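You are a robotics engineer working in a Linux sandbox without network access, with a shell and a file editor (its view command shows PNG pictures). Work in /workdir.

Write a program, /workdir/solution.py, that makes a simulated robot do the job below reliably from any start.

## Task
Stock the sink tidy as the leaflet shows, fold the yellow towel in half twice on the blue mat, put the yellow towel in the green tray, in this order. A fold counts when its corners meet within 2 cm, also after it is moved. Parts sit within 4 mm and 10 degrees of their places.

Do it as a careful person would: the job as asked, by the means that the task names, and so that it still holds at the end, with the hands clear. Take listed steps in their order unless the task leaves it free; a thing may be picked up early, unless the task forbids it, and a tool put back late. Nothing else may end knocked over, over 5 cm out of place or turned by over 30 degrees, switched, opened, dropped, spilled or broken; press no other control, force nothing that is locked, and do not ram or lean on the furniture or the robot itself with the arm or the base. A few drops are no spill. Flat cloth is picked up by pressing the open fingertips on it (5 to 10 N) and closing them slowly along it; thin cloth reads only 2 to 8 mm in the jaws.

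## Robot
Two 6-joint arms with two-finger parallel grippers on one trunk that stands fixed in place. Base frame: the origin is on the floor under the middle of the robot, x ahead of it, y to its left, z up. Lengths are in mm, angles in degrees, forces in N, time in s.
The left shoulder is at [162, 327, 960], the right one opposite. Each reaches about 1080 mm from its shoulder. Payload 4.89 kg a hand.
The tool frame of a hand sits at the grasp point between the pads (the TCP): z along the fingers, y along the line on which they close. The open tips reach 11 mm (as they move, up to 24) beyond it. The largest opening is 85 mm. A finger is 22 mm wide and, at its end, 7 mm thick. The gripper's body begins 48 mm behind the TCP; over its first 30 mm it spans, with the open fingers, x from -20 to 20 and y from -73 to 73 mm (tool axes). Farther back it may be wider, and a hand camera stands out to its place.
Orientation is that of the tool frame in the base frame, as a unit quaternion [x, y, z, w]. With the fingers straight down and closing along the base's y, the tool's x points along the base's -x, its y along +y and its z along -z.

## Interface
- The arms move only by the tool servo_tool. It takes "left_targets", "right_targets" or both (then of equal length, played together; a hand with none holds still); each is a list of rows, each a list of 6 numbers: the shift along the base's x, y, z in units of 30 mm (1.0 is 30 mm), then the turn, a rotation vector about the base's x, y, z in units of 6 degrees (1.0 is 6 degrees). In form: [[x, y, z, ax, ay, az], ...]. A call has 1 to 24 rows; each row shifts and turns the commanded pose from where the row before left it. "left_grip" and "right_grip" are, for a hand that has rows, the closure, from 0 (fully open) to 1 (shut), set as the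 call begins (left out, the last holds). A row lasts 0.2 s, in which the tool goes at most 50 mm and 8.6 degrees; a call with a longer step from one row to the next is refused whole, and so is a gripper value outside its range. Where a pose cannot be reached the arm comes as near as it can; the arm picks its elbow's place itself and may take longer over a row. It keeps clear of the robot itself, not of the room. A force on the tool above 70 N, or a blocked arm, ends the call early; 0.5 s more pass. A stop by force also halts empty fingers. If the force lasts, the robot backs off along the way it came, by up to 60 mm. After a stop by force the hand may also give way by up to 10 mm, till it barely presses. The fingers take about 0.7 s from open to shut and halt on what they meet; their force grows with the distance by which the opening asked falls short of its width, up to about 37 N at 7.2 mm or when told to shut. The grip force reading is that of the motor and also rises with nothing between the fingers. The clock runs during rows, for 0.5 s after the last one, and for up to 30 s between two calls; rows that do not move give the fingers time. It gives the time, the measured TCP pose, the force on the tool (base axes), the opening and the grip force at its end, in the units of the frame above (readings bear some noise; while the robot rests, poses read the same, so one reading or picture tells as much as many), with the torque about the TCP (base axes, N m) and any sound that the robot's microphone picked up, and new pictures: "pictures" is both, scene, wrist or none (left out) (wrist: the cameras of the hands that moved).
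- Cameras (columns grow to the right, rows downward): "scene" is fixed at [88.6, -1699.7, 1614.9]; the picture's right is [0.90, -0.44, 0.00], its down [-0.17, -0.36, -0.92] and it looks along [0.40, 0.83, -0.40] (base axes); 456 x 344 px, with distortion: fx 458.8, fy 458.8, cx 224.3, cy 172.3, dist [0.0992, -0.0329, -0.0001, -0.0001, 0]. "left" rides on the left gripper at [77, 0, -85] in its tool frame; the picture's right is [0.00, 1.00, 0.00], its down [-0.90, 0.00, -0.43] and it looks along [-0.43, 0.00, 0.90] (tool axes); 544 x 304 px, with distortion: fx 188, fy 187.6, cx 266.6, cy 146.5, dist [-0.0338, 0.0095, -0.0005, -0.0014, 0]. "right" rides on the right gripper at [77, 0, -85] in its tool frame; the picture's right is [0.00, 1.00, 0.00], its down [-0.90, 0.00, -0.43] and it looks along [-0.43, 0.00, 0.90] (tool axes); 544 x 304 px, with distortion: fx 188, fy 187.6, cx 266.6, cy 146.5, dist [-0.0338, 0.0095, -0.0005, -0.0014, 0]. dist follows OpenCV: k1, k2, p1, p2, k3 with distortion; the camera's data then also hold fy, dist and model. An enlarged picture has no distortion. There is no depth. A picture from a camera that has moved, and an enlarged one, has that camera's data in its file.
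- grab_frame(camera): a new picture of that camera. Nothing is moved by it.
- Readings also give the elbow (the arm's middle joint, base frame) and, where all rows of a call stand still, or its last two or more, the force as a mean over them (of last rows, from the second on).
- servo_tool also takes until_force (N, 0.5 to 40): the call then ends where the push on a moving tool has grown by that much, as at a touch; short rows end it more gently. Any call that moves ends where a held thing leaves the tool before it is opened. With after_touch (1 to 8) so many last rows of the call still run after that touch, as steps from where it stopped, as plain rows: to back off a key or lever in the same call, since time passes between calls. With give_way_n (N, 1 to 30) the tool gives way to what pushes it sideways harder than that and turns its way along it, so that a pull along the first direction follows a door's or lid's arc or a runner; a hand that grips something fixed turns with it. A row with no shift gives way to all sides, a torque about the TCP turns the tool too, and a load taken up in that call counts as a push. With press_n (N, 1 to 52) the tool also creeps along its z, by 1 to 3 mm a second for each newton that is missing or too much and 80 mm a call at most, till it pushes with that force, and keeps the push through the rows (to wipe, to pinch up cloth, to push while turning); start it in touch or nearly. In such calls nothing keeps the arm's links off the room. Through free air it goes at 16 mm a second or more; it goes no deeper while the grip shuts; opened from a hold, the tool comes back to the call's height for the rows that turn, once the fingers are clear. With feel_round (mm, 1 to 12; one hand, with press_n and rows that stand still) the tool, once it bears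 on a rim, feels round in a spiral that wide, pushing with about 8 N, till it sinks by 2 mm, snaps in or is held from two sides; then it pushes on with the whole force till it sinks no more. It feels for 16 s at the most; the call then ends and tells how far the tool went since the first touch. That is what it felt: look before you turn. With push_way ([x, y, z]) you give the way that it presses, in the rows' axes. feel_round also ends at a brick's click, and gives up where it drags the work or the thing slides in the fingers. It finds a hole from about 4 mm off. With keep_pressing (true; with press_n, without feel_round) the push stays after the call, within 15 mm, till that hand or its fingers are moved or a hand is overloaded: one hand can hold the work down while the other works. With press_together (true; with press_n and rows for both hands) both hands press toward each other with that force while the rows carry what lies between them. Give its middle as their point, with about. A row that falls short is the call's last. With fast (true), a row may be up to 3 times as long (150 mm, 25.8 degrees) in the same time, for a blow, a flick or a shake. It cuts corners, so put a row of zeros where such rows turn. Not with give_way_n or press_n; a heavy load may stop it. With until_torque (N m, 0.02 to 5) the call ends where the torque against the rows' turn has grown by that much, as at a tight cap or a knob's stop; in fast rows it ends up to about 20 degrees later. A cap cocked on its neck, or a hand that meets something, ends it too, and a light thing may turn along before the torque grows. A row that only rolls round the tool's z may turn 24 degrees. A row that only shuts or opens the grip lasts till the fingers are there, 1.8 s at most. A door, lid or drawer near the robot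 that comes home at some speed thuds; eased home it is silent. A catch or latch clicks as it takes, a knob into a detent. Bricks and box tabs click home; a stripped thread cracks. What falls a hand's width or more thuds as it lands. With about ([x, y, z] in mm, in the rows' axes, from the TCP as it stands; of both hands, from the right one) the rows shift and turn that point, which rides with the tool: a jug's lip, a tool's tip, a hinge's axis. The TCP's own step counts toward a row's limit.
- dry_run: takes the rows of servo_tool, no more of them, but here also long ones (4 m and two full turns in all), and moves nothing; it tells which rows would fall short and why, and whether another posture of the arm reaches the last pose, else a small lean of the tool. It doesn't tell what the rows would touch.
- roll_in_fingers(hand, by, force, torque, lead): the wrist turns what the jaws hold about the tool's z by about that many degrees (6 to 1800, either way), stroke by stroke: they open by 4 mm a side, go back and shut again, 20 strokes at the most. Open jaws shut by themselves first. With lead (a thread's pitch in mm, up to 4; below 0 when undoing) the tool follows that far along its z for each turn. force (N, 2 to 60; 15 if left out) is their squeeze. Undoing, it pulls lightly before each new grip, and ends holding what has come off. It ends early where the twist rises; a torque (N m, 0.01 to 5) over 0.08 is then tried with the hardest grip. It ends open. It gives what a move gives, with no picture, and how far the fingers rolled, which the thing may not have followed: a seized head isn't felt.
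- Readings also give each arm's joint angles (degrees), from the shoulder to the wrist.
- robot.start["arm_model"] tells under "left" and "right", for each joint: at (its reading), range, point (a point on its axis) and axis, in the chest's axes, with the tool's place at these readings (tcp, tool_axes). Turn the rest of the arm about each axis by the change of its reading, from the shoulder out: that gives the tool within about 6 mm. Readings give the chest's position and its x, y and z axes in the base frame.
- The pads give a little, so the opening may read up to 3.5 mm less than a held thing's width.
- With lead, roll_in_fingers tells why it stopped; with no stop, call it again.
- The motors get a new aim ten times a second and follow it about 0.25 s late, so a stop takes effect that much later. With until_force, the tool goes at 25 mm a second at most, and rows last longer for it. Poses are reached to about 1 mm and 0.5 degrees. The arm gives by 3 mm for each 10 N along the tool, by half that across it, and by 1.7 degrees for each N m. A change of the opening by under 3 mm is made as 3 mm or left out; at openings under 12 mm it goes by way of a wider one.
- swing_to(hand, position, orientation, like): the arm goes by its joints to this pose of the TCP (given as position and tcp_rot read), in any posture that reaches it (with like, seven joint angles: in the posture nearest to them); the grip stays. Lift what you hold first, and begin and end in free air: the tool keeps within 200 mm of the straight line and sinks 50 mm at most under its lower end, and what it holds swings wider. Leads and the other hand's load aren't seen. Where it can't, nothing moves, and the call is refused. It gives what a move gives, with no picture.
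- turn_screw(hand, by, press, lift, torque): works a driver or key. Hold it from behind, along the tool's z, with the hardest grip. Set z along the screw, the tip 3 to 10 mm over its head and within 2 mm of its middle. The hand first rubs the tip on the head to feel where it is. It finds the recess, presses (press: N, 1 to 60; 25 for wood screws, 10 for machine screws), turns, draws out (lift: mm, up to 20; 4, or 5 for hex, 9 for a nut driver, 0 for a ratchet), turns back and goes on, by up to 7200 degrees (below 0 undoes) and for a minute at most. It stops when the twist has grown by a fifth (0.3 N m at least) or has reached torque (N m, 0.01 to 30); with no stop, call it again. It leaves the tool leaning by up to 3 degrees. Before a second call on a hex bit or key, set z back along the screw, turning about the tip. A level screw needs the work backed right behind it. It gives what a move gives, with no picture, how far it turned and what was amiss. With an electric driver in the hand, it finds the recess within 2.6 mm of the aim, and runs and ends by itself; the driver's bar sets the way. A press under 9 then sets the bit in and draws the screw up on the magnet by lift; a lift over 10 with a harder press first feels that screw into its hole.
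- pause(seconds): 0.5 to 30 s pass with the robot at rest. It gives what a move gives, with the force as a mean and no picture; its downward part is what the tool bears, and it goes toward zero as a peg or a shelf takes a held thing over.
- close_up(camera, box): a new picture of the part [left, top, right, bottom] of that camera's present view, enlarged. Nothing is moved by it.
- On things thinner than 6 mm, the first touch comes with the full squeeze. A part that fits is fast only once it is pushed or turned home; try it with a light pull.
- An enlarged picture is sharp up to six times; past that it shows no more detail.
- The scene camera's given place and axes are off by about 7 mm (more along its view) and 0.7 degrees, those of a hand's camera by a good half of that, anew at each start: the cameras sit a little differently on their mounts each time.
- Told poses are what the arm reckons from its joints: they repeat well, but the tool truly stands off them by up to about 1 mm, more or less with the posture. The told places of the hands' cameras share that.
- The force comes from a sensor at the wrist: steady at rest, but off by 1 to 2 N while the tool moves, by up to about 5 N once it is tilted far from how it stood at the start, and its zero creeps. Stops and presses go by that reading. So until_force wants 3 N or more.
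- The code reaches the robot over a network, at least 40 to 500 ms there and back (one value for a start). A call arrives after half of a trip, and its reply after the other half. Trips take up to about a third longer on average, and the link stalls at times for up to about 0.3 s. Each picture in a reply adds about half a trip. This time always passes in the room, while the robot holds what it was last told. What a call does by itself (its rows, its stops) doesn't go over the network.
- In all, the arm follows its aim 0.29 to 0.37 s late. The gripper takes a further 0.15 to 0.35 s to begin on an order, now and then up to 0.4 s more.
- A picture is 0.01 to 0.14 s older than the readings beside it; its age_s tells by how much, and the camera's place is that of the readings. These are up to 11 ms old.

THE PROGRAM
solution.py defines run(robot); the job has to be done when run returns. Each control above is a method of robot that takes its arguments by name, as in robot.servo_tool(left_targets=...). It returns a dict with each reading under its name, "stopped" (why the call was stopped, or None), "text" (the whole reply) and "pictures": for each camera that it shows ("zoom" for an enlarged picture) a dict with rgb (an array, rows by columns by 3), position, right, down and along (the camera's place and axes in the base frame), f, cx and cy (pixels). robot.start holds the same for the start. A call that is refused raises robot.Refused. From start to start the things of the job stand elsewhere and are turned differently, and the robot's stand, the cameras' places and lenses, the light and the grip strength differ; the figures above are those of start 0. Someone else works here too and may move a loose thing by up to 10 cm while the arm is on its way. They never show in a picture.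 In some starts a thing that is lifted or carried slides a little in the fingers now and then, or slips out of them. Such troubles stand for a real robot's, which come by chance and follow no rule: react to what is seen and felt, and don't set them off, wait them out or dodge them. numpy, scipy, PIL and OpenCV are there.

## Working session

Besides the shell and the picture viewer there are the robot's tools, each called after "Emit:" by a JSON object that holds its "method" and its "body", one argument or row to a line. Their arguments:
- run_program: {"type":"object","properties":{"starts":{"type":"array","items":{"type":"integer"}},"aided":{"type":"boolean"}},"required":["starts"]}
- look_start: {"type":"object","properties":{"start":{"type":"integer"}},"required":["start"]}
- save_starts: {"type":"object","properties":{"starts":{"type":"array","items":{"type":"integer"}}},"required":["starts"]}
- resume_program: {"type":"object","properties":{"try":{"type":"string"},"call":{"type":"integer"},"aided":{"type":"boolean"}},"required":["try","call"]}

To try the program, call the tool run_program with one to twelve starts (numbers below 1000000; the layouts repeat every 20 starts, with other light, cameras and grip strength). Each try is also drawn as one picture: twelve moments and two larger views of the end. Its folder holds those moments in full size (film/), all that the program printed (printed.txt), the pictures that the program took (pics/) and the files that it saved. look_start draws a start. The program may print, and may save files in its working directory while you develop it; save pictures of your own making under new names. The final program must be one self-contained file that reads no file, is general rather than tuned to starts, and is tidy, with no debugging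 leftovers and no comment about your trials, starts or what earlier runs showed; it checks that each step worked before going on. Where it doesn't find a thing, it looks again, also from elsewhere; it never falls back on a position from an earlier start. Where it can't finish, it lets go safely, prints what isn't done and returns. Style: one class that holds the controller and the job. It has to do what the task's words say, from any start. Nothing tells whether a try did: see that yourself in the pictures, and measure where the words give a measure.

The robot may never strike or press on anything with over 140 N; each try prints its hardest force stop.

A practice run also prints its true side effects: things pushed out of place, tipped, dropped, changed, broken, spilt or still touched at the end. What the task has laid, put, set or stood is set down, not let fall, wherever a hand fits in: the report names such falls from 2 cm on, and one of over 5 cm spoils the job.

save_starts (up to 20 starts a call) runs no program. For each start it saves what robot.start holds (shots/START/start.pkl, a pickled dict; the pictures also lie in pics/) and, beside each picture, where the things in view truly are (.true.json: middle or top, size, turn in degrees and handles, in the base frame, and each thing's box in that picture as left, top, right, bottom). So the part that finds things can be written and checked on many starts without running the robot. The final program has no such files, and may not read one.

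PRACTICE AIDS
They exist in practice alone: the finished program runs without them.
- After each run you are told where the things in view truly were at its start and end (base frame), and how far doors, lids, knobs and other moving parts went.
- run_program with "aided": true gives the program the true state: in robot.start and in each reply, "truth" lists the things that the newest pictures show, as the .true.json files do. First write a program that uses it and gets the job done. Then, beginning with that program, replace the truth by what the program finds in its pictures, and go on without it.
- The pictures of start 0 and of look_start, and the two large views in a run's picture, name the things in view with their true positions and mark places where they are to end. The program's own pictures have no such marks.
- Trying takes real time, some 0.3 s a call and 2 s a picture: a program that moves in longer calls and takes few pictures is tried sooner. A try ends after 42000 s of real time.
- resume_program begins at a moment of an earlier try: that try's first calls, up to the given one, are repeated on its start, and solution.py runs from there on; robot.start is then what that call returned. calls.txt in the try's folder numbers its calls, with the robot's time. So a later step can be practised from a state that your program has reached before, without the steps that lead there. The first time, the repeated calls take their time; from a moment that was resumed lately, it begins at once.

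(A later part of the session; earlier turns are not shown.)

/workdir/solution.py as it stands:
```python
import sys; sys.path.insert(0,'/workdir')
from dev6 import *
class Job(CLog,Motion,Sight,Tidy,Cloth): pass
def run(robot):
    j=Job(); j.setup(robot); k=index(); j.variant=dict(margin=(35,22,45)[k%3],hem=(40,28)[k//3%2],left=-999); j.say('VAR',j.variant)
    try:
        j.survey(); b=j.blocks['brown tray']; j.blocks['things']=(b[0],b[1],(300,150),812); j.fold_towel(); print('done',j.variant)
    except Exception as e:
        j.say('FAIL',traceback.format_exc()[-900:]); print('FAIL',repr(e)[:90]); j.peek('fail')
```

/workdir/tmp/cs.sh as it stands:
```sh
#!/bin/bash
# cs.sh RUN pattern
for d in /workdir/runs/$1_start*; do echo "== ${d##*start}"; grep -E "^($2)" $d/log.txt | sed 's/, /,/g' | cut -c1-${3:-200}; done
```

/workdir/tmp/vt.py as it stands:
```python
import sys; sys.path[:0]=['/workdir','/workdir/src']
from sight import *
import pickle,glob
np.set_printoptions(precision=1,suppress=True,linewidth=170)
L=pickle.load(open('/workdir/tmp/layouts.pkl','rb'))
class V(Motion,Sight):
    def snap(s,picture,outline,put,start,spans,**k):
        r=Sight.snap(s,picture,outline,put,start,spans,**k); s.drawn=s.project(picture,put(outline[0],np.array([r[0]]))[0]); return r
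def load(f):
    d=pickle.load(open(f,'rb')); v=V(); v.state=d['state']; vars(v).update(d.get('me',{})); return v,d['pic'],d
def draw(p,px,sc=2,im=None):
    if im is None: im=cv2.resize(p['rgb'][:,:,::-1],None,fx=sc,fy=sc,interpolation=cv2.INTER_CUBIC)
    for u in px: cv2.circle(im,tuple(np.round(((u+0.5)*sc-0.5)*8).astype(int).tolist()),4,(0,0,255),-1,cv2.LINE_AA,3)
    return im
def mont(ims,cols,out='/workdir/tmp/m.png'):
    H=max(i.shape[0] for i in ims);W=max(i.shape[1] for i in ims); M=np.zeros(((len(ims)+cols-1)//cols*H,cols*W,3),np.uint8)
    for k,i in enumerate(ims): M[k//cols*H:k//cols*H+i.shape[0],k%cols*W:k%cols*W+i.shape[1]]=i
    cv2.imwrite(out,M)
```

View /workdir/tmp/m1.png

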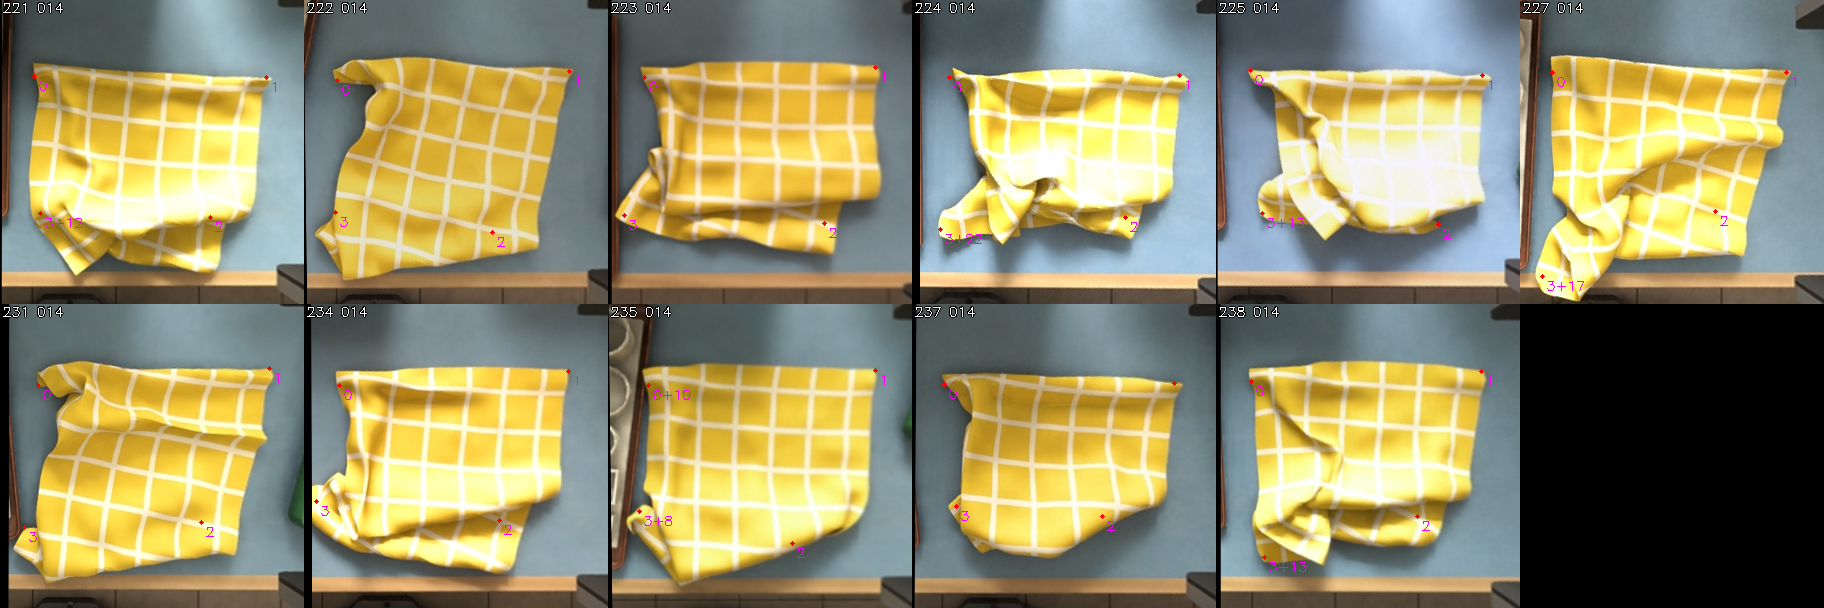

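View /workdir/tmp/m2.png

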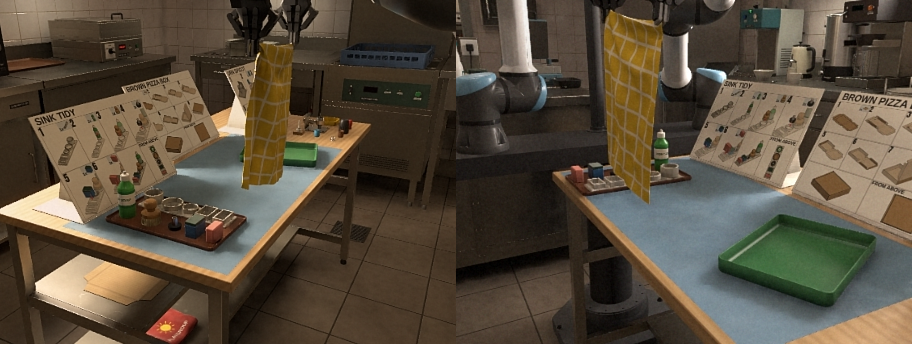

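```bash
cd /workdir/tmp; python3 wm.py 045 221,222,223,225,227,231,234,235,237,238 'fold_once:0,fold_once:1' 10 200 2.2 90 0; cp m.png m1.png; cd ..;  python3 - <<'E'
import cv2,glob,numpy as np
T=[]
for d in sorted(glob.glob('runs/045_start*')):
    g=sorted(glob.glob(d+'/*_fold_once_hang.png'))
    if g:
        im=cv2.imread(g[0]); m=(im[...,2].astype(int)-im[...,0]>70)&(im[...,1].astype(int)-im[...,0]>55)&(im[...,0]<45)
        n,l,st,c=cv2.connectedComponentsWithStats(m.astype(np.uint8)); k=1+st[1:,4].argmax(); x,y=map(int,c[k]); x=min(max(x,60),396); y=min(max(y,120),224)
        t=cv2.resize(im[y-120:y+120,x-60:x+60],None,fx=1.5,fy=1.5); cv2.putText(t,d[-3:],(2,14),0,.5,(0,255,255),1); T.append(t)
cv2.imwrite('tmp/m2.png',np.hstack(T))
E
tmp/cs.sh 045 'PEEK fold|PEEK taut' 120 | head -70
```

```text
== 220
== 221
PEEK taut [[75,175,436],[75,-123,424],[70,-65,38],[86,189,96]] 0.08
PEEK fold_once_hang [[53,128,369],[28,-132,374],[35,-132,25],[29,130,24]] 0.08
PEEK fold_once_hang [[53,127,368],[24,-123,369],[5,-123,21],[11,130,19]] 0.08
PEEK fold_once_hang [[53,127,369],[25,-123,368],[4,-123,20],[11,133,20]] 0.08
== 222
PEEK taut [[75,173,433],[76,-126,419],[69,-40,39],[87,189,108]] 0.07
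PEEK fold_once_hang [[33,146,349],[24,-134,387],[3,-65,32],[-22,132,86]] 0.1
PEEK fold_once_hang [[33,146,351],[23,-134,387],[4,-68,30],[-3,138,81]] 0.1
PEEK fold_once_hang [[31,146,351],[23,-133,387],[10,-71,29],[3,138,80]] 0.1
== 223
PEEK taut [[75,176,430],[75,-124,423],[70,-66,45],[94,170,101]] 0.09
PEEK fold_once_hang [[57,107,383],[19,-137,387],[10,-88,2],[-12,107,24]] 0.09
PEEK fold_once_hang [[56,104,383],[20,-138,387],[18,-86,0],[-29,96,28]] 0.08
PEEK fold_once_hang [[57,105,383],[21,-137,386],[15,-85,0],[-29,103,28]] 0.08
== 224
PEEK taut [[76,166,426],[75,-133,419],[64,-67,41],[63,190,101]] 0.07
== 225
PEEK taut [[74,171,427],[76,-130,420],[73,-82,39],[59,166,96]] 0.08
PEEK fold_once_hang [[14,147,396],[34,-136,384],[35,-162,47],[23,110,37]] 0.11
PEEK fold_once_hang [[15,147,395],[34,-135,386],[29,-170,46],[23,106,31]] 0.11
PEEK fold_once_hang [[15,147,395],[33,-135,384],[33,-169,44],[28,107,31]] 0.12
== 227
PEEK taut [[75,176,437],[75,-124,422],[70,-42,42],[48,191,115]] 0.08
PEEK fold_once_hang [[14,139,377],[22,-141,390],[27,-137,31],[37,135,48]] 0.09
PEEK fold_once_hang [[14,141,377],[23,-140,390],[29,-139,30],[25,141,42]] 0.1
PEEK fold_once_hang [[14,140,377],[23,-140,391],[28,-142,31],[33,142,42]] 0.11
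== 231
PEEK taut [[76,171,431],[76,-127,418],[64,-51,40],[86,185,101]] 0.07
PEEK fold_once_hang [[25,139,330],[27,-135,392],[14,-59,15],[15,126,56]] 0.11
PEEK fold_once_hang [[32,146,329],[26,-134,392],[10,-54,14],[10,130,54]] 0.1
PEEK fold_once_hang [[35,148,330],[24,-134,393],[17,-54,14],[9,125,56]] 0.09
== 234
PEEK taut [[75,177,431],[75,-123,421],[68,-43,39],[102,169,102]] 0.09
PEEK fold_once_hang [[34,122,377],[40,-137,391],[37,-103,3],[25,132,32]] 0.09
PEEK fold_once_hang [[35,124,378],[40,-138,391],[38,-104,5],[6,114,27]] 0.11
PEEK fold_once_hang [[35,122,377],[41,-137,391],[43,-104,2],[26,119,28]] 0.11
== 235
PEEK taut [[75,176,425],[74,-124,424],[70,-52,40],[106,173,101]] 0.08
PEEK fold_once_hang [[24,144,399],[23,-145,388],[40,-121,7],[49,147,30]] 0.08
PEEK fold_once_hang [[22,143,400],[22,-145,387],[40,-122,6],[17,151,31]] 0.09
== 237
PEEK taut [[75,180,427],[75,-121,420],[67,-39,36],[130,142,100]] 0.09
PEEK fold_once_hang [[21,135,398],[37,-137,384],[38,-133,27],[47,130,34]] 0.08
PEEK fold_once_hang [[22,134,396],[35,-137,384],[28,-138,24],[46,134,31]] 0.1
PEEK fold_once_hang [[20,135,398],[35,-138,384],[27,-139,25],[50,131,32]] 0.1
== 238
PEEK taut [[74,179,440],[75,-121,422],[75,-51,45],[41,195,114]] 0.09
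PEEK fold_once_hang [[24,133,388],[37,-131,391],[21,-111,10],[22,129,29]] 0.09
PEEK fold_once_hang [[24,132,389],[38,-131,391],[33,-111,8],[27,137,31]] 0.09
PEEK fold_once_hang [[24,132,388],[37,-130,391],[32,-116,8],[21,132,28]] 0.1
```

View /workdir/tmp/m1.png

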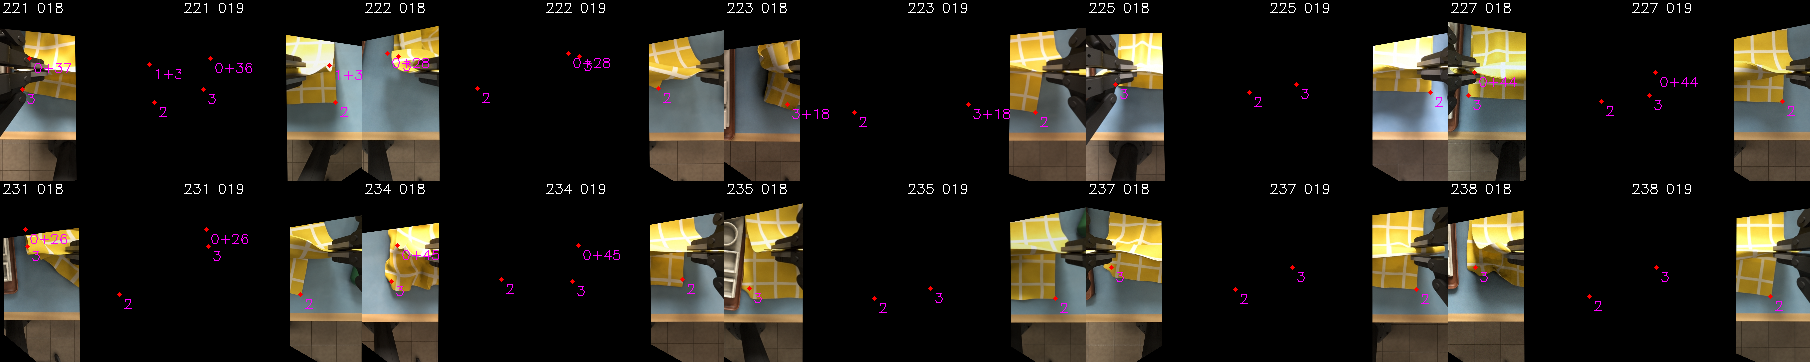

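View /workdir/tmp/m2.png

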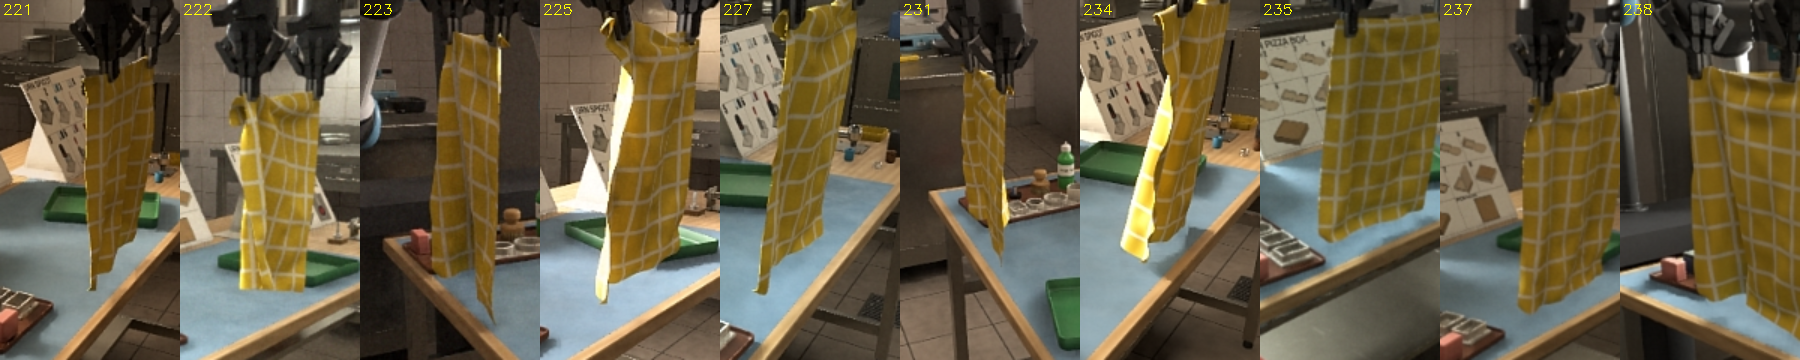

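```bash
cd /workdir;  python3 - <<'E'
import cv2,glob,numpy as np
T=[]
for d in sorted(glob.glob('runs/045_start*')):
    g=sorted(glob.glob(d+'/*_taut.png'))
    if g:
        im=cv2.imread(g[0]); m=(im[...,2].astype(int)-im[...,0]>70)&(im[...,1].astype(int)-im[...,0]>55)&(im[...,0]<45)
        n,l,st,c=cv2.connectedComponentsWithStats(m.astype(np.uint8)); k=1+st[1:,4].argmax(); x,y=map(int,c[k]); x=min(max(x,55),396); y=min(max(y,110),224)
        t=cv2.resize(im[y-110:y+110,x-55:x+55],None,fx=2.5,fy=2.5,interpolation=cv2.INTER_CUBIC); cv2.putText(t,d[-3:],(2,14),0,.5,(0,255,255),1); T.append(t)
T.append(T[0]*0)
cv2.imwrite('tmp/m2.png',np.vstack([np.hstack(T[:6]),np.hstack(T[6:12])]))
E
cd tmp; python3 wm.py 045 222,227,235,238 'take_other:0,spread_out:0' 4 150 0.7 200 0
```

```text
(no output)
```

View /workdir/tmp/m2.png

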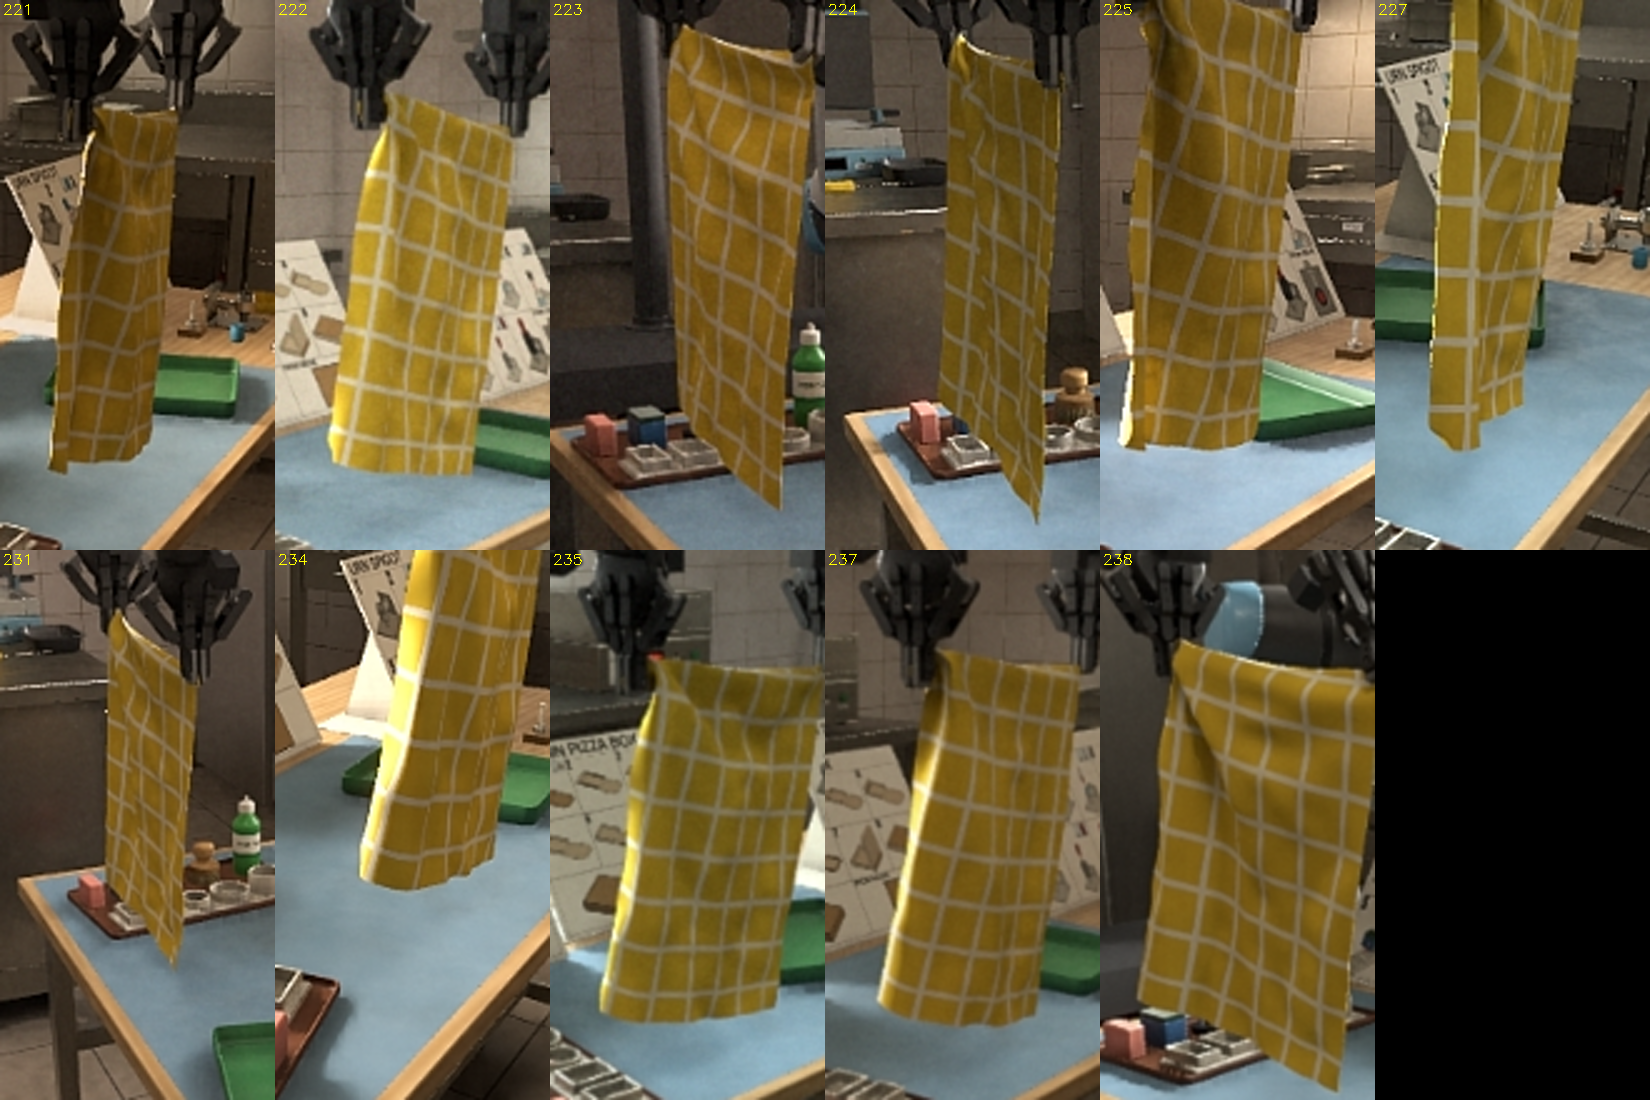

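View /workdir/tmp/m.png

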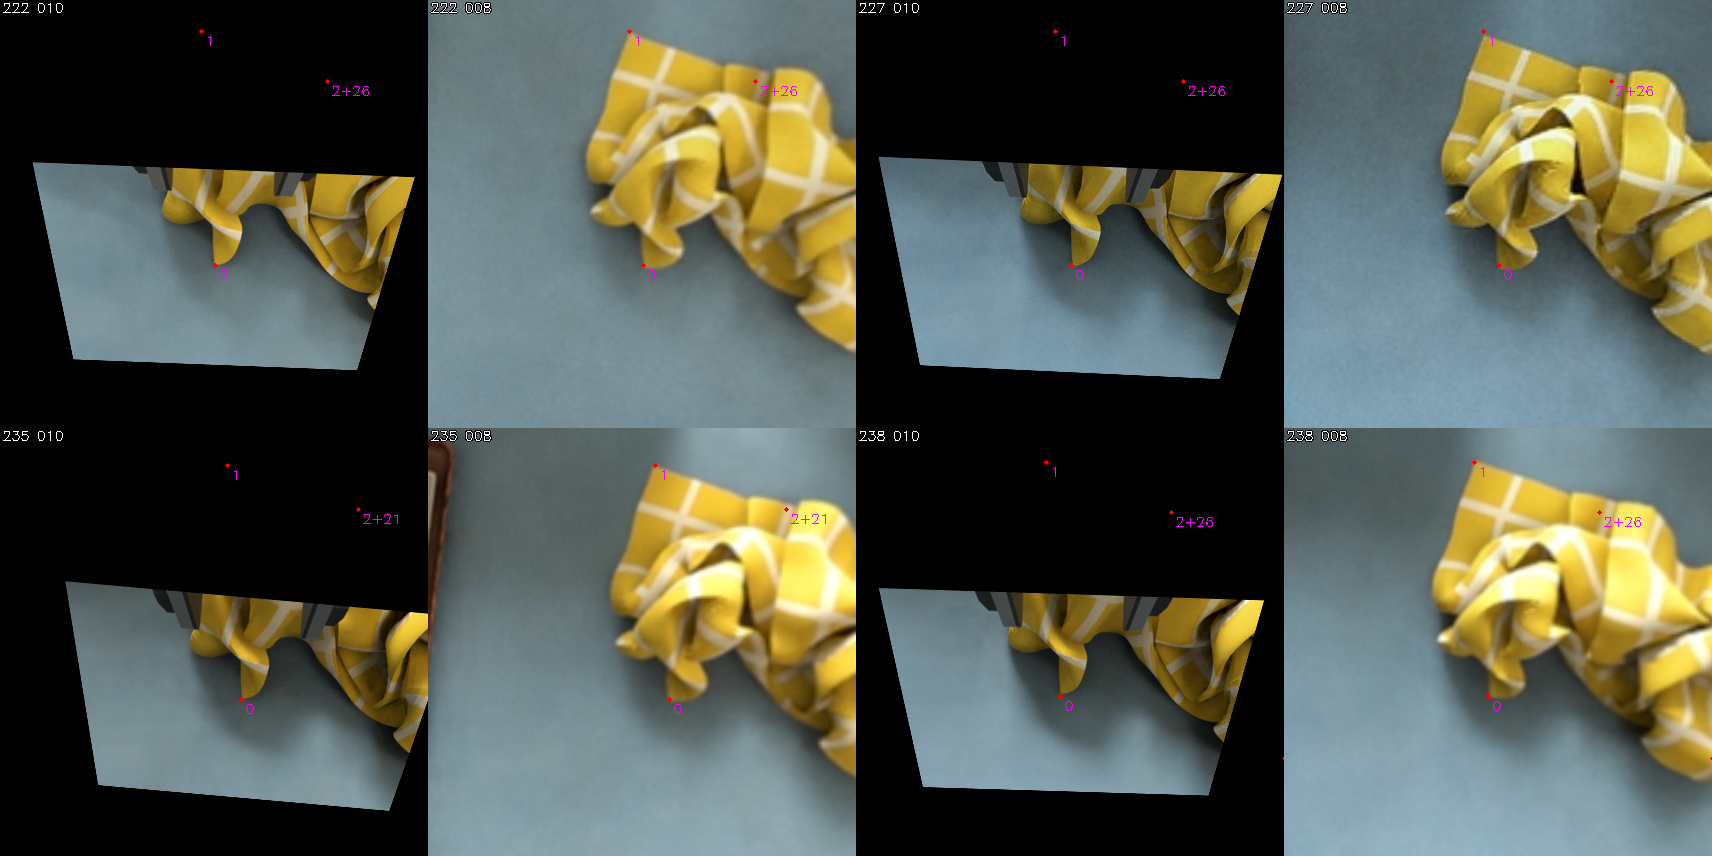

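```bash
cd /workdir; ls; wc -l src/*.py dev*.py solution.py
```

```text
__pycache__
bench.py
dev2.py
dev3.py
dev4.py
dev5.py
dev6.py
dev7.py
devlib.py
mont.py
pics
runs
shots
solution.py
src
start0
tmp
   512 src/cloth.py
   221 src/motion.py
   322 src/sight.py
   177 src/tidy.py
    74 src/towel.py
    49 dev2.py
   130 dev3.py
   140 dev4.py
    68 dev5.py
    62 dev6.py
    19 dev7.py
    99 devlib.py
     9 solution.py
  1882 total
```

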